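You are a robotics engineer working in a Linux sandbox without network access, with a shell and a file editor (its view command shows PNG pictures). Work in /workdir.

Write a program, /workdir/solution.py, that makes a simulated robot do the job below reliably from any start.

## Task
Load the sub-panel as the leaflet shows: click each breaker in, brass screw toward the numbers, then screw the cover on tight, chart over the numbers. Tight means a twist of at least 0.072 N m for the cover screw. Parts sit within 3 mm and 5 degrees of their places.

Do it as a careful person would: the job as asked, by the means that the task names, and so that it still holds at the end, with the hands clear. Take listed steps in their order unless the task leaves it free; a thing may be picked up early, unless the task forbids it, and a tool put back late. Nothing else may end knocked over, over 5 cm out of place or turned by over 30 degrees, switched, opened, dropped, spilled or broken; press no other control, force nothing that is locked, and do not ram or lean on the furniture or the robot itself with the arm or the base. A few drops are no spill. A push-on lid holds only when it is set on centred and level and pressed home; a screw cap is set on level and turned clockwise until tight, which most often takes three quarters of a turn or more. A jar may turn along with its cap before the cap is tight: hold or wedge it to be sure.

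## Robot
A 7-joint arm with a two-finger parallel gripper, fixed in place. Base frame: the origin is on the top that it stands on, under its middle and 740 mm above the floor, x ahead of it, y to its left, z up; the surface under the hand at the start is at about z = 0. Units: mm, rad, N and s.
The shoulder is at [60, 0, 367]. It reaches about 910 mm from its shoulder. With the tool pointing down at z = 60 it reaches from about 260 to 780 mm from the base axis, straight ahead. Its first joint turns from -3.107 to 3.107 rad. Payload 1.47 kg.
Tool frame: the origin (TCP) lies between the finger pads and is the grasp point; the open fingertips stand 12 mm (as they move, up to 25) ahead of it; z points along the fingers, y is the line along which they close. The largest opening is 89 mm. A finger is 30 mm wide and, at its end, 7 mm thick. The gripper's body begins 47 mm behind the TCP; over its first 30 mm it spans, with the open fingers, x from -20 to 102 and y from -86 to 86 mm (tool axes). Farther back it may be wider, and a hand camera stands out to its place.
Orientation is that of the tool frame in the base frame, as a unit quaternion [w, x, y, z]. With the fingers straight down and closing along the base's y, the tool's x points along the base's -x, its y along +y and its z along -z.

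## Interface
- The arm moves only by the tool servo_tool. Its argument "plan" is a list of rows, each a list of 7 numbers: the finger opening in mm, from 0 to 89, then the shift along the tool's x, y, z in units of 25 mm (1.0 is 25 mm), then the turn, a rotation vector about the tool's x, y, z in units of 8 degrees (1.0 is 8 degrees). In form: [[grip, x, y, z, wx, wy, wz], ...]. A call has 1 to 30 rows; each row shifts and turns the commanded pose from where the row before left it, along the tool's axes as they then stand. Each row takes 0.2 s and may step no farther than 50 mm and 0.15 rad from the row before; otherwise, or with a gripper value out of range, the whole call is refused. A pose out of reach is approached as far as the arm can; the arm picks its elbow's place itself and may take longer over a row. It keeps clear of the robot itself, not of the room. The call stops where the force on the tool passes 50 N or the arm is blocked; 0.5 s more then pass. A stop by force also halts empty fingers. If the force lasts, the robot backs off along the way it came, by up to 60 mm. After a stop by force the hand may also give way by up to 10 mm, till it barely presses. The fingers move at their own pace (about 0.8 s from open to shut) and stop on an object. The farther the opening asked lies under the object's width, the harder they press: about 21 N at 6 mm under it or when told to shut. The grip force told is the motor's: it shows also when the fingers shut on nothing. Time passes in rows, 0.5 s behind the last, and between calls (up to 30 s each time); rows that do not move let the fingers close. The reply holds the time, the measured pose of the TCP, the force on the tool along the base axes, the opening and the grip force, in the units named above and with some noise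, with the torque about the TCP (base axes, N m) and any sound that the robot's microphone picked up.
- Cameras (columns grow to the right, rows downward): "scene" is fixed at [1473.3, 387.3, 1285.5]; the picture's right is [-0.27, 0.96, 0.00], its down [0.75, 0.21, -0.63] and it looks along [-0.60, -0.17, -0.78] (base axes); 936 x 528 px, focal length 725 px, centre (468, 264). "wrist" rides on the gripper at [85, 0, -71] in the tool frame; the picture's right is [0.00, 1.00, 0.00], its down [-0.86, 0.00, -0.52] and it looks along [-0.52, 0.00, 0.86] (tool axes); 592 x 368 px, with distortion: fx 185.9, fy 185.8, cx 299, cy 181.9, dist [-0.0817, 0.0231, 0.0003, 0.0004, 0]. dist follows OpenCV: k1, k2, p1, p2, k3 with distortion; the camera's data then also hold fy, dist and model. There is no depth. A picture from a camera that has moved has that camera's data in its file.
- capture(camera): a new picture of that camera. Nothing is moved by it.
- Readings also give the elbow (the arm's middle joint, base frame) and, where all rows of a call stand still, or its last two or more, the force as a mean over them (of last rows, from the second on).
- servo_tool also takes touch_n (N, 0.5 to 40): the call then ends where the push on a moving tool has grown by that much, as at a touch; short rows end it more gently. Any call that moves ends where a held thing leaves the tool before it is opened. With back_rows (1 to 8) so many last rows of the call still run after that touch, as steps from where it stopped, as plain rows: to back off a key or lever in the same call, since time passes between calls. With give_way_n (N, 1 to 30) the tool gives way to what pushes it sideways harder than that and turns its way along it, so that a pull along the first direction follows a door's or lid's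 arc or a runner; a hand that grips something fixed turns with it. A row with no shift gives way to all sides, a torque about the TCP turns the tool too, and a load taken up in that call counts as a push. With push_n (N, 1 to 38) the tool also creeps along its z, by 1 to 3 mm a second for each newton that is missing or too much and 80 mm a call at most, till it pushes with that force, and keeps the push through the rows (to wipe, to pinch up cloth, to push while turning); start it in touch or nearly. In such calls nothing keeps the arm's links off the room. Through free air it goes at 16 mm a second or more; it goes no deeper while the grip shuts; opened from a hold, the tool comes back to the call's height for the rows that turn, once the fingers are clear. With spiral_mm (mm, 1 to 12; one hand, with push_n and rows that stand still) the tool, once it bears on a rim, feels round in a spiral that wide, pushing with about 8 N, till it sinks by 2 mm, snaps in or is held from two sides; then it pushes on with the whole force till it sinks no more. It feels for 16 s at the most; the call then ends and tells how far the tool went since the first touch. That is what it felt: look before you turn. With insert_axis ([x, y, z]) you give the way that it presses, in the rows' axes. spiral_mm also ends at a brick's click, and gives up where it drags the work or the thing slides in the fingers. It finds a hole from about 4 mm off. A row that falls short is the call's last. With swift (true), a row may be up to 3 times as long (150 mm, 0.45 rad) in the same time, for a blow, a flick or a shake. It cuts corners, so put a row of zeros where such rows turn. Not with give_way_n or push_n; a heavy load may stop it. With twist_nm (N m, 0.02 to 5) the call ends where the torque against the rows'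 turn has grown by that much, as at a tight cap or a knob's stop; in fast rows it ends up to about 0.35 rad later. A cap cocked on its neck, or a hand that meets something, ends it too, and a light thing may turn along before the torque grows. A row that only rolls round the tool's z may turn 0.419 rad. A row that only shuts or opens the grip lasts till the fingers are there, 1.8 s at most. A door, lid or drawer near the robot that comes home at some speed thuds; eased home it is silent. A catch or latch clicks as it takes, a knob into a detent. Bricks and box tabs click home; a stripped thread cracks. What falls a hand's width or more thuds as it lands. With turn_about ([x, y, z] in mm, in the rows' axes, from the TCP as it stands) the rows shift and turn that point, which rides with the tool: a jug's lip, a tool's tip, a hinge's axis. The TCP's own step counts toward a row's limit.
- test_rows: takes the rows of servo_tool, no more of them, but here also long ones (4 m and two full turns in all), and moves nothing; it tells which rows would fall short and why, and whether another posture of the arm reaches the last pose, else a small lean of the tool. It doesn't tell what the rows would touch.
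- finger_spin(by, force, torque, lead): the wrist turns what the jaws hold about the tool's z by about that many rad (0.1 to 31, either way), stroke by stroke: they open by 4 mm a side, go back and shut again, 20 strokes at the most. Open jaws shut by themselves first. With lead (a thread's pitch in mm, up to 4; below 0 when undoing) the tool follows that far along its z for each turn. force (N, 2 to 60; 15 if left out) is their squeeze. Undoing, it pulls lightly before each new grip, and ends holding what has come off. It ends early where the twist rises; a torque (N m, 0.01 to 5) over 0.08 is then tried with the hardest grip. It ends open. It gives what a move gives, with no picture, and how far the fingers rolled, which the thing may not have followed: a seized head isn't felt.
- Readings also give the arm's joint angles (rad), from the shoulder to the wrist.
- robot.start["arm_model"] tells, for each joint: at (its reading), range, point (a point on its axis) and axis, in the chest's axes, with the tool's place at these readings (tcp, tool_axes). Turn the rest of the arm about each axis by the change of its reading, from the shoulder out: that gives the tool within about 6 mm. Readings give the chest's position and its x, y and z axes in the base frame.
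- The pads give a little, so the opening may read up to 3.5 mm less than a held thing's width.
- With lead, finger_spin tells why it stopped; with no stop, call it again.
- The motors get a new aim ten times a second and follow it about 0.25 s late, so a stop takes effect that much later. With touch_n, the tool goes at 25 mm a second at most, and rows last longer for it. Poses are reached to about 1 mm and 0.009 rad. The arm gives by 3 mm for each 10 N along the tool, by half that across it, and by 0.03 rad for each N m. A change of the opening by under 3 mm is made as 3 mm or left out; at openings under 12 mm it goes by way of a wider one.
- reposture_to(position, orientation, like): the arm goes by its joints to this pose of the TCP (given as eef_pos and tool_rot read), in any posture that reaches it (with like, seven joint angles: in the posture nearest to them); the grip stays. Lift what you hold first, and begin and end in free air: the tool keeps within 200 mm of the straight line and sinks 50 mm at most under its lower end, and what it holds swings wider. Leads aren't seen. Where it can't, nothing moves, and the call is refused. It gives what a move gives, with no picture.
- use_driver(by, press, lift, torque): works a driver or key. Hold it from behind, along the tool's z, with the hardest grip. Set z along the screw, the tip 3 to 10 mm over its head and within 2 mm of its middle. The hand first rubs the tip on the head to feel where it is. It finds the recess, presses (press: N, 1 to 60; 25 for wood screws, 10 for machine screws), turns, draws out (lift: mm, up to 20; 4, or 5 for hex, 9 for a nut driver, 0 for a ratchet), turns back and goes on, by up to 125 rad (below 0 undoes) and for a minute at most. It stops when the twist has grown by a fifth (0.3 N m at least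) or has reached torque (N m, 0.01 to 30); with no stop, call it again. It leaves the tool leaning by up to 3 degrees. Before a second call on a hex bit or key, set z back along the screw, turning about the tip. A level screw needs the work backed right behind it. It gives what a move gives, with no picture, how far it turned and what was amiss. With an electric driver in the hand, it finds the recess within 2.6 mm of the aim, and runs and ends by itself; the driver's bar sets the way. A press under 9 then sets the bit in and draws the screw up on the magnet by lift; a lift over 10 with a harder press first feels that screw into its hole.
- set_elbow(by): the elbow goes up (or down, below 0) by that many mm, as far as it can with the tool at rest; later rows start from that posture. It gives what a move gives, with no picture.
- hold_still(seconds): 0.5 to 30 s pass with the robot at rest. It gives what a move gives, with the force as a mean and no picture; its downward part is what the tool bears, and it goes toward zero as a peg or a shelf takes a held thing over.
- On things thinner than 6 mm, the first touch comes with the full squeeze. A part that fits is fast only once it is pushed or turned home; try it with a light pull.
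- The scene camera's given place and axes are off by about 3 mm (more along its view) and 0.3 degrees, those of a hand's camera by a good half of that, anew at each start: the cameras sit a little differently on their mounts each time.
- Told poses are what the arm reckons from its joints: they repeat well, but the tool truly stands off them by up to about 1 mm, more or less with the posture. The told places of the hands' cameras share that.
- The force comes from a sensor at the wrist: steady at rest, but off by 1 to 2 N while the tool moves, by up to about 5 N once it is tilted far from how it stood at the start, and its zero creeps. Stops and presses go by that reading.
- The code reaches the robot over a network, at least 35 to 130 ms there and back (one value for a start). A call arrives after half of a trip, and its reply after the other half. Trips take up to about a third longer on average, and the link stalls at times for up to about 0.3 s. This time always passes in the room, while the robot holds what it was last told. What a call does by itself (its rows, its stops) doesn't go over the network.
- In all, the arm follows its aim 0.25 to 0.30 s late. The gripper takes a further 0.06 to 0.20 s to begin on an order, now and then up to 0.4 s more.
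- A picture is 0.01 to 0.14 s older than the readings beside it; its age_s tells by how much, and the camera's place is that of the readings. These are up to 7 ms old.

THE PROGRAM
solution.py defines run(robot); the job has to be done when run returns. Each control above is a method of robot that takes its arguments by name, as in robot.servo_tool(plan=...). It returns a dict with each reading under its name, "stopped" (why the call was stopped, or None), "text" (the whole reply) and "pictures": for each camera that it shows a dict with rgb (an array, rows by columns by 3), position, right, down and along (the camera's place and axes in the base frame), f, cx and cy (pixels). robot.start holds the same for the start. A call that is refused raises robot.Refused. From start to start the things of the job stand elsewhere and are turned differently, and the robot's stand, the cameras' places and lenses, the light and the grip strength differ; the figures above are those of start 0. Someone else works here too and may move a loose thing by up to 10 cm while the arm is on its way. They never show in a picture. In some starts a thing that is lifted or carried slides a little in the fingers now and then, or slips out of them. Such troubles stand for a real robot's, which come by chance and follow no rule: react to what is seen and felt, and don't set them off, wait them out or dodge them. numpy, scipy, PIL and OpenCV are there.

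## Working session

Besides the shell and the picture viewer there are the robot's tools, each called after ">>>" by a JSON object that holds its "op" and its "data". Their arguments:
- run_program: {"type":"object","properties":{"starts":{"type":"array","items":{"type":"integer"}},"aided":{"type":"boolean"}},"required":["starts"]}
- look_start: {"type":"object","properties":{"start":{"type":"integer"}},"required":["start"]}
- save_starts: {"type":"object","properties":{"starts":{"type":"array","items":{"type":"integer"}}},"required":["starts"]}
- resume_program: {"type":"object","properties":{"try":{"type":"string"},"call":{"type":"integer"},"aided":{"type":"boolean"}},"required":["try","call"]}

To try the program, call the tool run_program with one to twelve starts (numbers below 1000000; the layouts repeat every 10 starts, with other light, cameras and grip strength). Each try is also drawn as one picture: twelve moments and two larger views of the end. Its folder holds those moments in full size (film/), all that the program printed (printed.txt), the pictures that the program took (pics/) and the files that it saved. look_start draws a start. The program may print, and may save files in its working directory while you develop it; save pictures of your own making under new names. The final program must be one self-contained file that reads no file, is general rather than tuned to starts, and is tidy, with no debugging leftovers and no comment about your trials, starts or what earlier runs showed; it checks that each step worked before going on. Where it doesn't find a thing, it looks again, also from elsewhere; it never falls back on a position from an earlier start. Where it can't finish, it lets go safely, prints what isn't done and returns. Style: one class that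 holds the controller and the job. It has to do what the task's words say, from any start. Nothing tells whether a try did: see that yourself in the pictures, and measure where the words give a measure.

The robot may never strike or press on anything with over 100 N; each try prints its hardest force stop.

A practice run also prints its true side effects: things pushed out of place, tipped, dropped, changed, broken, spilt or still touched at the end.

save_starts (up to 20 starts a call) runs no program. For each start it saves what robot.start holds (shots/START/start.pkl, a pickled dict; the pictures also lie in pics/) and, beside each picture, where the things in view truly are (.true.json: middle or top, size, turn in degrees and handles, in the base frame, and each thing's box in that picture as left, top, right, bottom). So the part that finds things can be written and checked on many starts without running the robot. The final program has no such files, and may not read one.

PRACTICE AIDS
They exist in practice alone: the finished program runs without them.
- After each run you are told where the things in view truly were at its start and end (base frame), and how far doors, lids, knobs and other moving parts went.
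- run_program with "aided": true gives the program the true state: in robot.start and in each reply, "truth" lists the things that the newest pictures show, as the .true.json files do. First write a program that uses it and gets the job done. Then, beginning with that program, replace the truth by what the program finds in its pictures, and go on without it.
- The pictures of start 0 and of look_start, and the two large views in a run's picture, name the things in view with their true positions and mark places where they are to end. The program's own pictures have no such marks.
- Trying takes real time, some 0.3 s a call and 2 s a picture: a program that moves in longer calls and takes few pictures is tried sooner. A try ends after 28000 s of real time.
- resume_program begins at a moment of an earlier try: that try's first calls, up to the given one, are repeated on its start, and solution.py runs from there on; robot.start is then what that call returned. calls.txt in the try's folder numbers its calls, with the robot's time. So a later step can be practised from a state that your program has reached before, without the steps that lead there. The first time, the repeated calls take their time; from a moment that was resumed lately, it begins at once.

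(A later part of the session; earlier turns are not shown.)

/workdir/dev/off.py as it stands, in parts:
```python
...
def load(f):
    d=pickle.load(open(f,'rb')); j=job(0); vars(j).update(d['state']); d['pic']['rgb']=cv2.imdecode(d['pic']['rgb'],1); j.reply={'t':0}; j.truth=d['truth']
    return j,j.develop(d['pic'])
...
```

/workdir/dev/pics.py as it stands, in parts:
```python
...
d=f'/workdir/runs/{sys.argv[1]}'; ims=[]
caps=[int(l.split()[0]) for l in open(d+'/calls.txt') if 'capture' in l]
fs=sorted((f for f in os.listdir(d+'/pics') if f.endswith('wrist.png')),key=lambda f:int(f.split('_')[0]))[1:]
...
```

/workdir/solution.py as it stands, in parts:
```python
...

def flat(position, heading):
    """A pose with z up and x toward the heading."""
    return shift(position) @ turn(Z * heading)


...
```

>>> {"op": "run_program", "data": {"starts": [260,261,262,263,264,265,266,267,268,269], "aided": false}}

```text
start 260: the program ran to its end; ended at 2238 s after 1282 calls; force stops 0; side effects: none; picture: runs/071_start260/film.png
truly, at the start (base frame, mm): grey sub-panel middle [605.0, 89.0, 33.0], turned 45.0 degrees; sub-panel cover middle [741.0, 437.0, 29.0], turned 119.0 degrees; twenty amp breaker middle [294.0, -316.0, 12.0], turned -46.0 degrees; ground fault breaker middle [362.0, -12.0, 12.0], turned 56.0 degrees; ground fault breaker middle [339.0, 141.0, 12.0], turned 40.0 degrees; fifteen amp breaker middle [460.0, 206.0, 12.0], turned 157.0 degrees; twenty amp breaker middle [530.0, -163.0, 12.0], turned 58.0 degrees; fifteen amp breaker middle [357.0, -209.0, 12.0], turned -41.0 degrees; ground fault breaker middle [185.0, -74.0, 37.0], turned -30.0 degrees; fifteen amp breaker middle [268.0, 62.0, 12.0], turned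 53.0 degrees; twenty amp breaker middle [463.0, -264.0, 12.0], turned 166.0 degrees; fifteen amp breaker middle [343.0, -111.0, 37.0], turned 43.0 degrees; cover screw middle [436.0, -345.0, 4.0], turned -75.0 degrees; cover screw middle [408.0, 82.0, 4.0], turned 0.0 degrees
truly, at the end (base frame, mm): grey sub-panel middle [605.0, 89.0, 33.0], turned 45.0 degrees; sub-panel cover middle [604.0, 89.0, 79.0], turned 45.0 degrees; twenty amp breaker middle [668.0, 151.0, 53.0], turned 45.0 degrees; ground fault breaker middle [560.0, 44.0, 53.0], turned 45.0 degrees; ground fault breaker middle [632.0, 115.0, 53.0], turned 45.0 degrees; fifteen amp breaker middle [614.0, 98.0, 53.0], turned 45.0 degrees; twenty amp breaker middle [596.0, 80.0, 53.0], turned 45.0 degrees; fifteen amp breaker middle [650.0, 133.0, 53.0], turned 45.0 degrees; ground fault breaker middle [542.0, 26.0, 53.0], turned 45.0 degrees; fifteen amp breaker middle [686.0, 169.0, 53.0], turned 45.0 degrees; twenty amp breaker middle [524.0, 8.0, 53.0], turned 45.0 degrees; fifteen amp breaker middle [578.0, 62.0, 53.0], turned 45.0 degrees; cover screw middle [670.0, 24.0, 63.0], turned 71.0 degrees
The sub-panel is loaded and its cover is screwed on tight.

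start 261: the program ran to its end; ended at 1784 s after 1018 calls; force stops 0; side effects: none; picture: runs/071_start261/film.png
truly, at the start (base frame, mm): grey sub-panel middle [576.0, 122.0, 33.0], turned 45.0 degrees; sub-panel cover middle [741.0, 464.0, 29.0], turned 154.0 degrees; twenty amp breaker middle [301.0, -309.0, 12.0], turned 114.0 degrees; ground fault breaker middle [335.0, 136.0, 12.0], turned -14.0 degrees; ground fault breaker middle [459.0, -141.0, 12.0], turned -6.0 degrees; fifteen amp breaker middle [295.0, 29.0, 12.0], turned -134.0 degrees; twenty amp breaker middle [294.0, -142.0, 12.0], turned -121.0 degrees; fifteen amp breaker middle [501.0, -211.0, 12.0], turned -21.0 degrees; ground fault breaker middle [379.0, -45.0, 12.0], turned 98.0 degrees; fifteen amp breaker middle [407.0, 221.0, 12.0], turned -42.0 degrees; twenty amp breaker middle [434.0, -279.0, 12.0], turned 157.0 degrees; fifteen amp breaker middle [207.0, -191.0, 12.0], turned -160.0 degrees; cover screw middle [227.0, 121.0, 4.0], turned 38.0 degrees; leaflet middle [278.0, 366.0, 133.0], turned 42.0 degrees
truly, at the end (base frame, mm): grey sub-panel middle [576.0, 122.0, 33.0], turned 45.0 degrees; sub-panel cover middle [576.0, 123.0, 79.0], turned 45.0 degrees; twenty amp breaker middle [495.0, 42.0, 53.0], turned 45.0 degrees; ground fault breaker middle [603.0, 149.0, 53.0], turned 45.0 degrees; ground fault breaker middle [531.0, 77.0, 53.0], turned 45.0 degrees; fifteen amp breaker middle [549.0, 95.0, 53.0], turned 45.0 degrees; twenty amp breaker middle [567.0, 113.0, 53.0], turned 45.0 degrees; fifteen amp breaker middle [621.0, 167.0, 53.0], turned 45.0 degrees; ground fault breaker middle [513.0, 60.0, 53.0], turned 45.0 degrees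; fifteen amp breaker middle [657.0, 203.0, 53.0], turned 45.0 degrees; twenty amp breaker middle [639.0, 185.0, 53.0], turned 45.0 degrees; fifteen amp breaker middle [585.0, 131.0, 53.0], turned 45.0 degrees; cover screw middle [641.0, 57.0, 63.0], turned -173.0 degrees
The sub-panel is loaded and its cover is screwed on tight.

start 262: the program ran to its end; ended at 1804 s after 979 calls; force stops 0; side effects: none; picture: runs/071_start262/film.png
truly, at the start (base frame, mm): grey sub-panel middle [534.0, -184.0, 33.0], turned 95.0 degrees; sub-panel cover middle [895.0, -140.0, 26.0], turned -66.0 degrees; twenty amp breaker middle [3.0, -406.0, 12.0], turned 94.0 degrees; ground fault breaker middle [131.0, -453.0, 12.0], turned -86.0 degrees; ground fault breaker middle [331.0, -164.0, 12.0], turned -37.0 degrees; fifteen amp breaker middle [201.0, -141.0, 37.0], turned 0.0 degrees; twenty amp breaker middle [196.0, -43.0, 12.0], turned 3.0 degrees; fifteen amp breaker middle [217.0, -337.0, 12.0], turned 174.0 degrees; ground fault breaker middle [211.0, -234.0, 12.0], turned 177.0 degrees; fifteen amp breaker middle [331.0, -282.0, 12.0], turned 125.0 degrees; twenty amp breaker middle [107.0, -329.0, 37.0], turned 91.0 degrees; fifteen amp breaker middle [295.0, -401.0, 12.0], turned 2.0 degrees; cover screw middle [76.0, -205.0, 4.0], turned -54.0 degrees; cover screw middle [29.0, -321.0, 4.0], turned 131.0 degrees; leaflet middle [379.0, 129.0, 133.0], turned 0.0 degrees; cross screwdriver middle [473.0, -404.0, 15.0], turned 7.0 degrees
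truly, at the end (base frame, mm): grey sub-panel middle [534.0, -184.0, 33.0], turned 95.0 degrees; sub-panel cover middle [535.0, -183.0, 79.0], turned 95.0 degrees; twenty amp breaker middle [536.0, -197.0, 53.0], turned 95.0 degrees; ground fault breaker middle [540.0, -247.0, 53.0], turned 95.0 degrees; ground fault breaker middle [531.0, -146.0, 53.0], turned 95.0 degrees; fifteen amp breaker middle [538.0, -222.0, 53.0], turned 95.0 degrees; twenty amp breaker middle [527.0, -96.0, 53.0], turned 95.0 degrees; fifteen amp breaker middle [529.0, -121.0, 53.0], turned 95.0 degrees; ground fault breaker middle [542.0, -273.0, 53.0], turned 95.0 degrees; fifteen amp breaker middle [524.0, -70.0, 53.0], turned 95.0 degrees; twenty amp breaker middle [545.0, -298.0, 53.0], turned 95.0 degrees; fifteen amp breaker middle [533.0, -172.0, 53.0], turned 95.0 degrees; cover screw middle [626.0, -176.0, 63.0], turned 40.0 degrees; cross screwdriver middle [470.0, -405.0, 15.0], turned 7.0 degrees
The sub-panel is loaded and its cover is screwed on tight.

start 263: the program ran to its end; ended at 1844 s after 1056 calls; force stops 1, the hardest at 50 N; side effects: none; picture: runs/071_start263/film.png
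truly, at the start (base frame, mm): grey sub-panel middle [605.0, 18.0, 33.0], turned 45.0 degrees; sub-panel cover middle [812.0, 270.0, 29.0], turned -58.0 degrees; twenty amp breaker middle [510.0, -275.0, 12.0], turned -71.0 degrees; ground fault breaker middle [326.0, -431.0, 12.0], turned -120.0 degrees; ground fault breaker middle [354.0, -70.0, 12.0], turned -60.0 degrees; fifteen amp breaker middle [216.0, -258.0, 37.0], turned 130.0 degrees; twenty amp breaker middle [440.0, 138.0, 12.0], turned 77.0 degrees; fifteen amp breaker middle [289.0, -316.0, 12.0], turned -51.0 degrees; ground fault breaker middle [444.0, -151.0, 12.0], turned -24.0 degrees; fifteen amp breaker middle [339.0, 62.0, 12.0], turned 105.0 degrees; twenty amp breaker middle [450.0, -382.0, 12.0], turned -84.0 degrees; fifteen amp breaker middle [326.0, -214.0, 12.0], turned -38.0 degrees; cover screw middle [360.0, -275.0, 4.0], turned 46.0 degrees; cover screw middle [397.0, 5.0, 4.0], turned -72.0 degrees; leaflet middle [319.0, 293.0, 133.0], turned 46.0 degrees
truly, at the end (base frame, mm): grey sub-panel middle [605.0, 18.0, 33.0], turned 45.0 degrees; sub-panel cover middle [605.0, 17.0, 79.0], turned 45.0 degrees; twenty amp breaker middle [524.0, -63.0, 53.0], turned 44.0 degrees; ground fault breaker middle [542.0, -45.0, 53.0], turned 45.0 degrees; ground fault breaker middle [560.0, -27.0, 53.0], turned 45.0 degrees; fifteen amp breaker middle [578.0, -9.0, 53.0], turned 45.0 degrees; twenty amp breaker middle [668.0, 81.0, 53.0], turned 45.0 degrees; fifteen amp breaker middle [650.0, 63.0, 53.0], turned 45.0 degrees; ground fault breaker middle [632.0, 45.0, 53.0], turned 45.0 degrees; fifteen amp breaker middle [614.0, 27.0, 53.0], turned 45.0 degrees; twenty amp breaker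 middle [596.0, 9.0, 53.0], turned 45.0 degrees; fifteen amp breaker middle [686.0, 99.0, 53.0], turned 45.0 degrees; cover screw middle [670.0, -47.0, 63.0], turned -144.0 degrees
The sub-panel is loaded and its cover is screwed on tight.

start 264: the program ran to its end; ended at 2100 s after 1234 calls; force stops 0; side effects: none; picture: runs/071_start264/film.png
truly, at the start (base frame, mm): grey sub-panel middle [573.0, 119.0, 33.0], turned 44.0 degrees; sub-panel cover middle [756.0, 476.0, 29.0], turned 44.0 degrees; twenty amp breaker middle [357.0, -172.0, 12.0], turned -21.0 degrees; ground fault breaker middle [260.0, 35.0, 12.0], turned -55.0 degrees; ground fault breaker middle [213.0, -181.0, 12.0], turned 135.0 degrees; fifteen amp breaker middle [545.0, -181.0, 12.0], turned 171.0 degrees; twenty amp breaker middle [465.0, -92.0, 12.0], turned -134.0 degrees; fifteen amp breaker middle [437.0, -143.0, 37.0], turned 43.0 degrees; ground fault breaker middle [472.0, 278.0, 12.0], turned 179.0 degrees; fifteen amp breaker middle [380.0, -20.0, 12.0], turned -93.0 degrees; twenty amp breaker middle [256.0, -293.0, 12.0], turned 67.0 degrees; fifteen amp breaker middle [295.0, -83.0, 12.0], turned -115.0 degrees; cover screw middle [320.0, -161.0, 4.0], turned 163.0 degrees; cover screw middle [323.0, 156.0, 4.0], turned -24.0 degrees; cross screwdriver middle [699.0, 13.0, 15.0], turned 55.0 degrees
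truly, at the end (base frame, mm): grey sub-panel middle [574.0, 119.0, 33.0], turned 44.0 degrees; sub-panel cover middle [574.0, 119.0, 79.0], turned 43.0 degrees; twenty amp breaker middle [565.0, 110.0, 53.0], turned 44.0 degrees; ground fault breaker middle [528.0, 75.0, 53.0], turned 44.0 degrees; ground fault breaker middle [509.0, 58.0, 53.0], turned 44.0 degrees; fifteen amp breaker middle [583.0, 128.0, 53.0], turned 44.0 degrees; twenty amp breaker middle [491.0, 40.0, 53.0], turned 44.0 degrees; fifteen amp breaker middle [546.0, 93.0, 53.0], turned 43.0 degrees; ground fault breaker middle [601.0, 145.0, 53.0], turned 44.0 degrees; fifteen amp breaker middle [656.0, 198.0, 53.0], turned 43.0 degrees; twenty amp breaker middle [638.0, 180.0, 53.0], turned 44.0 degrees; fifteen amp breaker middle [620.0, 163.0, 53.0], turned 44.0 degrees; cover screw middle [637.0, 52.0, 63.0], turned -143.0 degrees
The sub-panel is loaded and its cover is screwed on tight.

start 265: the program ran to its end; ended at 1796 s after 1003 calls; force stops 0; side effects: none; picture: runs/071_start265/film.png
truly, at the start (base frame, mm): grey sub-panel middle [605.0, 18.0, 33.0], turned 45.0 degrees; sub-panel cover middle [749.0, 326.0, 29.0], turned -46.0 degrees; twenty amp breaker middle [352.0, -429.0, 12.0], turned -29.0 degrees; ground fault breaker middle [348.0, -80.0, 12.0], turned 35.0 degrees; ground fault breaker middle [523.0, -220.0, 12.0], turned -58.0 degrees; fifteen amp breaker middle [365.0, 57.0, 12.0], turned -159.0 degrees; twenty amp breaker middle [473.0, -348.0, 12.0], turned -48.0 degrees; fifteen amp breaker middle [281.0, -356.0, 12.0], turned 49.0 degrees; ground fault breaker middle [564.0, 250.0, 12.0], turned 46.0 degrees; fifteen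 amp breaker middle [489.0, 187.0, 12.0], turned 54.0 degrees; twenty amp breaker middle [429.0, -272.0, 12.0], turned 132.0 degrees; fifteen amp breaker middle [349.0, -241.0, 12.0], turned 121.0 degrees; cover screw middle [413.0, 87.0, 4.0], turned -174.0 degrees; leaflet middle [318.0, 260.0, 133.0], turned 41.0 degrees
truly, at the end (base frame, mm): grey sub-panel middle [605.0, 18.0, 33.0], turned 45.0 degrees; sub-panel cover middle [605.0, 18.0, 79.0], turned 45.0 degrees; twenty amp breaker middle [524.0, -63.0, 53.0], turned 45.0 degrees; ground fault breaker middle [542.0, -45.0, 53.0], turned 45.0 degrees; ground fault breaker middle [632.0, 45.0, 53.0], turned 45.0 degrees; fifteen amp breaker middle [686.0, 99.0, 53.0], turned 45.0 degrees; twenty amp breaker middle [596.0, 9.0, 53.0], turned 45.0 degrees; fifteen amp breaker middle [578.0, -9.0, 53.0], turned 45.0 degrees; ground fault breaker middle [560.0, -27.0, 53.0], turned 45.0 degrees; fifteen amp breaker middle [614.0, 27.0, 53.0], turned 45.0 degrees; twenty amp breaker middle [668.0, 81.0, 53.0], turned 45.0 degrees; fifteen amp breaker middle [650.0, 63.0, 53.0], turned 45.0 degrees; cover screw middle [670.0, -47.0, 63.0], turned -155.0 degrees; cross screwdriver middle [682.0, -120.0, 15.0], turned 38.0 degrees
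The sub-panel is loaded and its cover is screwed on tight.

start 266: the program ran to its end; ended at 1993 s after 1164 calls; force stops 0; side effects: none; picture: runs/071_start266/film.png
truly, at the start (base frame, mm): grey sub-panel middle [603.0, 31.0, 33.0], turned 43.0 degrees; sub-panel cover middle [792.0, 365.0, 29.0], turned 153.0 degrees; twenty amp breaker middle [512.0, -278.0, 12.0], turned 16.0 degrees; ground fault breaker middle [246.0, -252.0, 12.0], turned 144.0 degrees; ground fault breaker middle [476.0, -163.0, 37.0], turned 119.0 degrees; fifteen amp breaker middle [338.0, 26.0, 12.0], turned 94.0 degrees; twenty amp breaker middle [349.0, -464.0, 12.0], turned 53.0 degrees; fifteen amp breaker middle [417.0, -108.0, 12.0], turned 35.0 degrees; ground fault breaker middle [503.0, 195.0, 12.0], turned -75.0 degrees; fifteen amp breaker middle [217.0, -49.0, 12.0], turned -95.0 degrees; twenty amp breaker middle [444.0, -358.0, 12.0], turned -11.0 degrees; fifteen amp breaker middle [390.0, -231.0, 12.0], turned 121.0 degrees; cover screw middle [325.0, -375.0, 4.0], turned 61.0 degrees; leaflet middle [320.0, 269.0, 133.0], turned 41.0 degrees; cross screwdriver middle [700.0, -116.0, 15.0], turned 59.0 degrees
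truly, at the end (base frame, mm): grey sub-panel middle [603.0, 31.0, 33.0], turned 43.0 degrees; sub-panel cover middle [603.0, 31.0, 79.0], turned 43.0 degrees; twenty amp breaker middle [668.0, 92.0, 53.0], turned 43.0 degrees; ground fault breaker middle [557.0, -12.0, 53.0], turned 43.0 degrees; ground fault breaker middle [538.0, -29.0, 53.0], turned 43.0 degrees; fifteen amp breaker middle [613.0, 40.0, 53.0], turned 43.0 degrees; twenty amp breaker middle [594.0, 23.0, 53.0], turned 43.0 degrees; fifteen amp breaker middle [650.0, 75.0, 53.0], turned 43.0 degrees; ground fault breaker middle [631.0, 57.0, 53.0], turned 43.0 degrees; fifteen amp breaker middle [687.0, 109.0, 53.0], turned 42.0 degrees; twenty amp breaker middle [520.0, -47.0, 53.0], turned 43.0 degrees; fifteen amp breaker middle [575.0, 5.0, 53.0], turned 43.0 degrees; cover screw middle [666.0, -36.0, 63.0], turned -76.0 degrees
The sub-panel is loaded and its cover is screwed on tight.

start 267: the program ran to its end; ended at 2237 s after 1274 calls; force stops 0; side effects: none; picture: runs/071_start267/film.png
truly, at the start (base frame, mm): grey sub-panel middle [600.0, 30.0, 33.0], turned 42.0 degrees; sub-panel cover middle [833.0, 232.0, 29.0], turned 131.0 degrees; twenty amp breaker middle [439.0, -351.0, 12.0], turned 99.0 degrees; ground fault breaker middle [294.0, -276.0, 37.0], turned 50.0 degrees; ground fault breaker middle [547.0, -203.0, 37.0], turned 52.0 degrees; fifteen amp breaker middle [442.0, -145.0, 12.0], turned 36.0 degrees; twenty amp breaker middle [279.0, 20.0, 12.0], turned 52.0 degrees; fifteen amp breaker middle [472.0, -249.0, 37.0], turned 43.0 degrees; ground fault breaker middle [531.0, 241.0, 12.0], turned -11.0 degrees; fifteen amp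 breaker middle [263.0, -323.0, 12.0], turned 52.0 degrees; twenty amp breaker middle [538.0, -301.0, 12.0], turned 13.0 degrees; fifteen amp breaker middle [346.0, -197.0, 12.0], turned -85.0 degrees; cover screw middle [413.0, 58.0, 4.0], turned -159.0 degrees; cover screw middle [333.0, -363.0, 4.0], turned -164.0 degrees; cross screwdriver middle [673.0, -111.0, 15.0], turned 42.0 degrees
truly, at the end (base frame, mm): grey sub-panel middle [601.0, 30.0, 33.0], turned 42.0 degrees; sub-panel cover middle [600.0, 30.0, 79.0], turned 42.0 degrees; twenty amp breaker middle [516.0, -47.0, 53.0], turned 42.0 degrees; ground fault breaker middle [554.0, -13.0, 53.0], turned 42.0 degrees; ground fault breaker middle [535.0, -30.0, 53.0], turned 42.0 degrees; fifteen amp breaker middle [686.0, 107.0, 53.0], turned 42.0 degrees; twenty amp breaker middle [667.0, 90.0, 53.0], turned 43.0 degrees; fifteen amp breaker middle [573.0, 4.0, 53.0], turned 42.0 degrees; ground fault breaker middle [629.0, 55.0, 53.0], turned 42.0 degrees; fifteen amp breaker middle [610.0, 38.0, 53.0], turned 42.0 degrees; twenty amp breaker middle [592.0, 21.0, 53.0], turned 42.0 degrees; fifteen amp breaker middle [648.0, 72.0, 53.0], turned 42.0 degrees; cover screw middle [663.0, -38.0, 63.0], turned -132.0 degrees; cross screwdriver middle [674.0, -112.0, 15.0], turned 42.0 degrees
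The sub-panel is loaded and its cover is screwed on tight.

start 268: the program ran to its end; ended at 1776 s after 998 calls; force stops 0; side effects: none; picture: runs/071_start268/film.png
truly, at the start (base frame, mm): grey sub-panel middle [614.0, 119.0, 33.0], turned -44.0 degrees; sub-panel cover middle [817.0, 369.0, 28.0], turned -69.0 degrees; twenty amp breaker middle [360.0, -431.0, 12.0], turned 105.0 degrees; ground fault breaker middle [576.0, -258.0, 12.0], turned -72.0 degrees; ground fault breaker middle [343.0, -240.0, 12.0], turned -86.0 degrees; fifteen amp breaker middle [292.0, -51.0, 37.0], turned 24.0 degrees; twenty amp breaker middle [447.0, -358.0, 12.0], turned 43.0 degrees; fifteen amp breaker middle [511.0, -253.0, 12.0], turned 107.0 degrees; ground fault breaker middle [248.0, -330.0, 12.0], turned -123.0 degrees; fifteen amp breaker middle [425.0, -138.0, 12.0], turned 16.0 degrees; twenty amp breaker middle [568.0, -82.0, 12.0], turned -42.0 degrees; fifteen amp breaker middle [474.0, 6.0, 12.0], turned 76.0 degrees; cover screw middle [345.0, 104.0, 4.0], turned -150.0 degrees; cover screw middle [532.0, -163.0, 3.0], turned 178.0 degrees; cross screwdriver middle [700.0, -100.0, 15.0], turned 41.0 degrees; leaflet middle [291.0, 239.0, 133.0], turned 49.0 degrees
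truly, at the end (base frame, mm): grey sub-panel middle [615.0, 118.0, 33.0], turned -44.0 degrees; sub-panel cover middle [614.0, 118.0, 79.0], turned -44.0 degrees; twenty amp breaker middle [606.0, 127.0, 53.0], turned -44.0 degrees; ground fault breaker middle [642.0, 92.0, 53.0], turned -44.0 degrees; ground fault breaker middle [551.0, 180.0, 53.0], turned -44.0 degrees; fifteen amp breaker middle [587.0, 145.0, 53.0], turned -43.0 degrees; twenty amp breaker middle [532.0, 198.0, 53.0], turned -44.0 degrees; fifteen amp breaker middle [661.0, 75.0, 53.0], turned -44.0 degrees; ground fault breaker middle [569.0, 162.0, 53.0], turned -44.0 degrees; fifteen amp breaker middle [697.0, 39.0, 53.0], turned -44.0 degrees; twenty amp breaker middle [679.0, 57.0, 53.0], turned -44.0 degrees; fifteen amp breaker middle [624.0, 110.0, 53.0], turned -44.0 degrees; cover screw middle [678.0, 185.0, 63.0], turned 90.0 degrees
The sub-panel is loaded and its cover is screwed on tight.

start 269: the program ran to its end; ended at 1930 s after 1115 calls; force stops 0; side effects: none; picture: runs/071_start269/film.png
truly, at the start (base frame, mm): grey sub-panel middle [534.0, 88.0, 33.0], turned 45.0 degrees; sub-panel cover middle [795.0, 377.0, 26.0], turned 123.0 degrees; twenty amp breaker middle [278.0, -340.0, 12.0], turned -122.0 degrees; ground fault breaker middle [128.0, -190.0, 12.0], turned -123.0 degrees; ground fault breaker middle [518.0, -191.0, 12.0], turned 81.0 degrees; fifteen amp breaker middle [305.0, -200.0, 12.0], turned -133.0 degrees; twenty amp breaker middle [298.0, -41.0, 12.0], turned -81.0 degrees; fifteen amp breaker middle [339.0, 128.0, 12.0], turned -48.0 degrees; ground fault breaker middle [195.0, 42.0, 12.0], turned -98.0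 degrees; fifteen amp breaker middle [452.0, 252.0, 12.0], turned 133.0 degrees; twenty amp breaker middle [431.0, -264.0, 12.0], turned 112.0 degrees; fifteen amp breaker middle [398.0, -104.0, 12.0], turned 147.0 degrees; cover screw middle [391.0, -201.0, 4.0], turned 32.0 degrees; cross screwdriver middle [659.0, -26.0, 15.0], turned 53.0 degrees; leaflet middle [311.0, 388.0, 133.0], turned 42.0 degrees
truly, at the end (base frame, mm): grey sub-panel middle [534.0, 89.0, 33.0], turned 45.0 degrees; sub-panel cover middle [534.0, 88.0, 79.0], turned 45.0 degrees; twenty amp breaker middle [453.0, 8.0, 53.0], turned 45.0 degrees; ground fault breaker middle [489.0, 44.0, 53.0], turned 45.0 degrees; ground fault breaker middle [471.0, 26.0, 53.0], turned 45.0 degrees; fifteen amp breaker middle [507.0, 62.0, 53.0], turned 45.0 degrees; twenty amp breaker middle [597.0, 152.0, 53.0], turned 45.0 degrees; fifteen amp breaker middle [543.0, 98.0, 53.0], turned 45.0 degrees; ground fault breaker middle [561.0, 116.0, 53.0], turned 45.0 degrees; fifteen amp breaker middle [579.0, 134.0, 53.0], turned 45.0 degrees; twenty amp breaker middle [525.0, 80.0, 53.0], turned 45.0 degrees; fifteen amp breaker middle [615.0, 169.0, 53.0], turned 45.0 degrees; cover screw middle [599.0, 24.0, 63.0], turned -159.0 degrees
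The sub-panel is loaded and its cover is screwed on tight.
```

```bash
cd /workdir && cmp solution.py dev/final_v4.py && cmp solution.py runs/071_start260/solution.py && python3 - <<'E'
import glob,os,json,cv2,numpy as np
P={260:(605,89,45),261:(576,122,45),262:(534,-184,95),263:(605,18,45),264:(574,119,44),265:(605,18,45),266:(603,31,43),267:(601,30,42),268:(615,118,-44),269:(534,89,45)}
tiles=[]
for s,(x,y,a) in P.items():
    d=f'runs/071_start{s}'
    f=sorted(glob.glob(d+'/pics/*wrist.png'),key=lambda f:int(os.path.basename(f).split('_')[0]))[-1]
    j=json.load(open(f[:-3]+'json')); im=cv2.imread(f)
    u,v=np.meshgrid(np.arange(-190,190,.9),np.arange(-125,125,.9)); a=np.radians(a)
    W=np.dstack([x+u*np.cos(a)+v*np.sin(a),y+u*np.sin(a)-v*np.cos(a),0*u+68])-j['position']
    C=W.reshape(-1,3)@np.array([j['right'],j['down'],j['along']]).T
    K=np.array([[j['f'],0,j['cx']],[0,j.get('fy',j['f']),j['cy']],[0,0,1]])
    px=cv2.projectPoints(C,np.zeros(3),np.zeros(3),K,np.array(j['dist'],float))[0].reshape(*u.shape,2).astype('f4')
    t=cv2.remap(im,px[...,0],px[...,1],cv2.INTER_CUBIC); cv2.putText(t,str(s),(3,16),0,.6,(255,0,255),2); tiles.append(t)
    c=[l.split() for l in open(d+'/calls.txt')]
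    caps=[int(k[0]) for k in c if k[3]=='capture']
    runs=[];n=1
    for p,q in zip(caps,caps[1:]+[10**6]):
        if q-p<=4: n+=1
        else:
            if n>=5: runs.append((p,n))
            n=1
    print(s,runs)
tiles+=[0*tiles[0]]*2
cv2.imwrite('v/a.png',np.vstack([np.hstack(tiles[i:i+4]) for i in (0,4,8)]))
E
```

```text
260 [(35, 11), (264, 7), (346, 7), (431, 7), (494, 7), (579, 7), (639, 7), (903, 9), (1046, 8)]
261 [(37, 11), (463, 7), (651, 9)]
262 [(37, 11), (614, 6)]
263 [(36, 11), (294, 7), (448, 7), (700, 9)]
264 [(47, 14), (93, 11), (123, 7), (200, 7), (333, 7), (677, 7), (862, 9)]
265 [(37, 11), (680, 9)]
266 [(36, 11), (337, 7), (739, 9), (767, 6), (907, 9)]
267 [(46, 14), (185, 11), (289, 7), (348, 7), (816, 9)]
268 [(37, 11), (655, 9)]
269 [(37, 11), (368, 7), (817, 9)]
```

View /workdir/v/a.png

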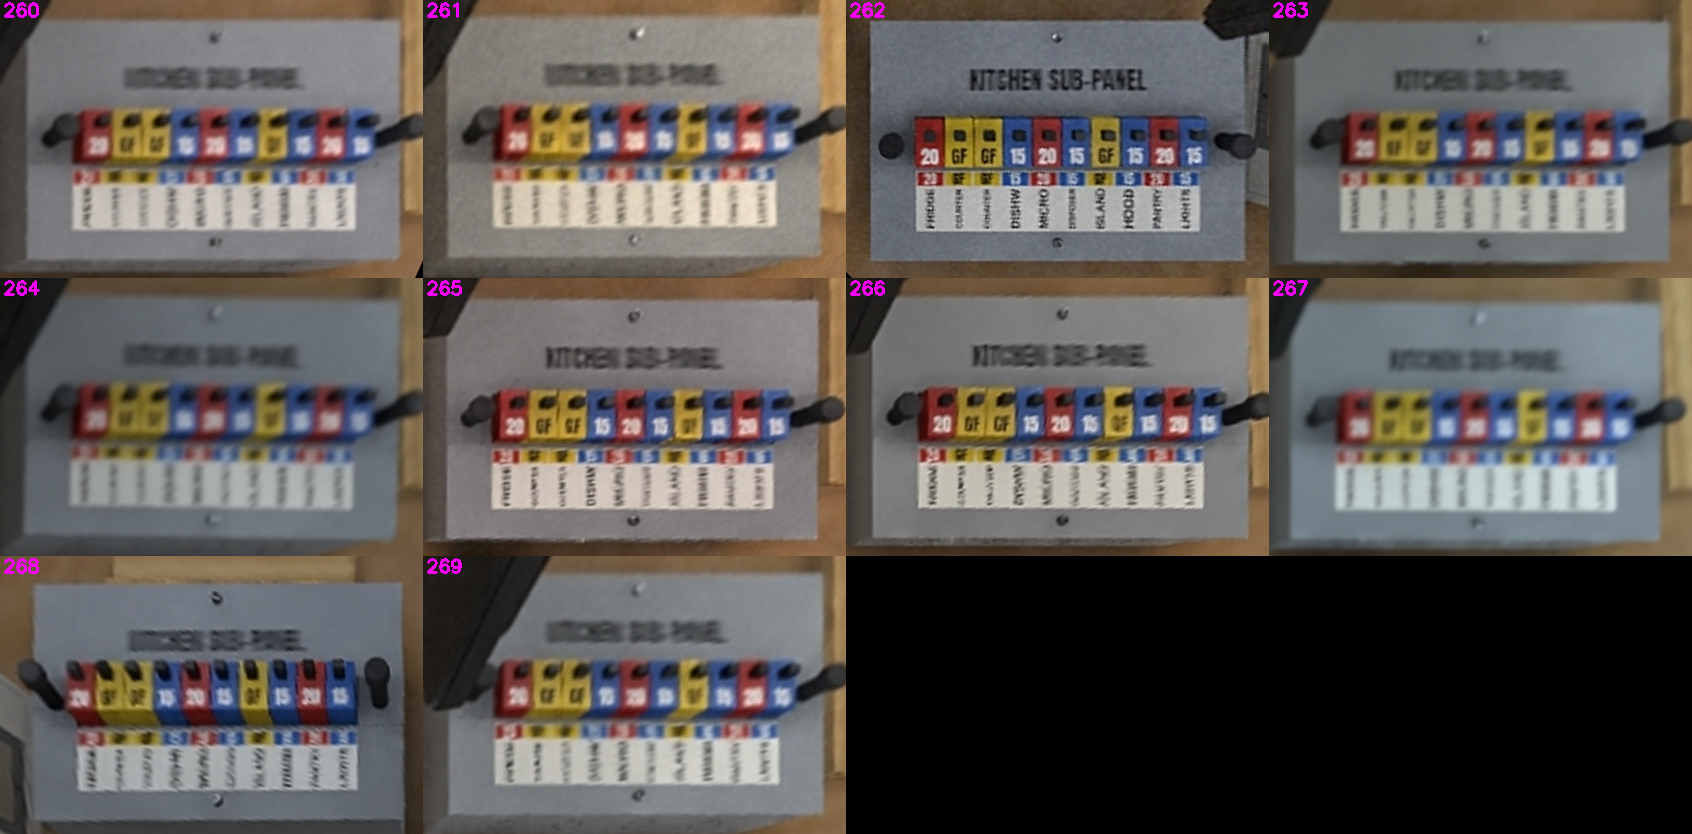

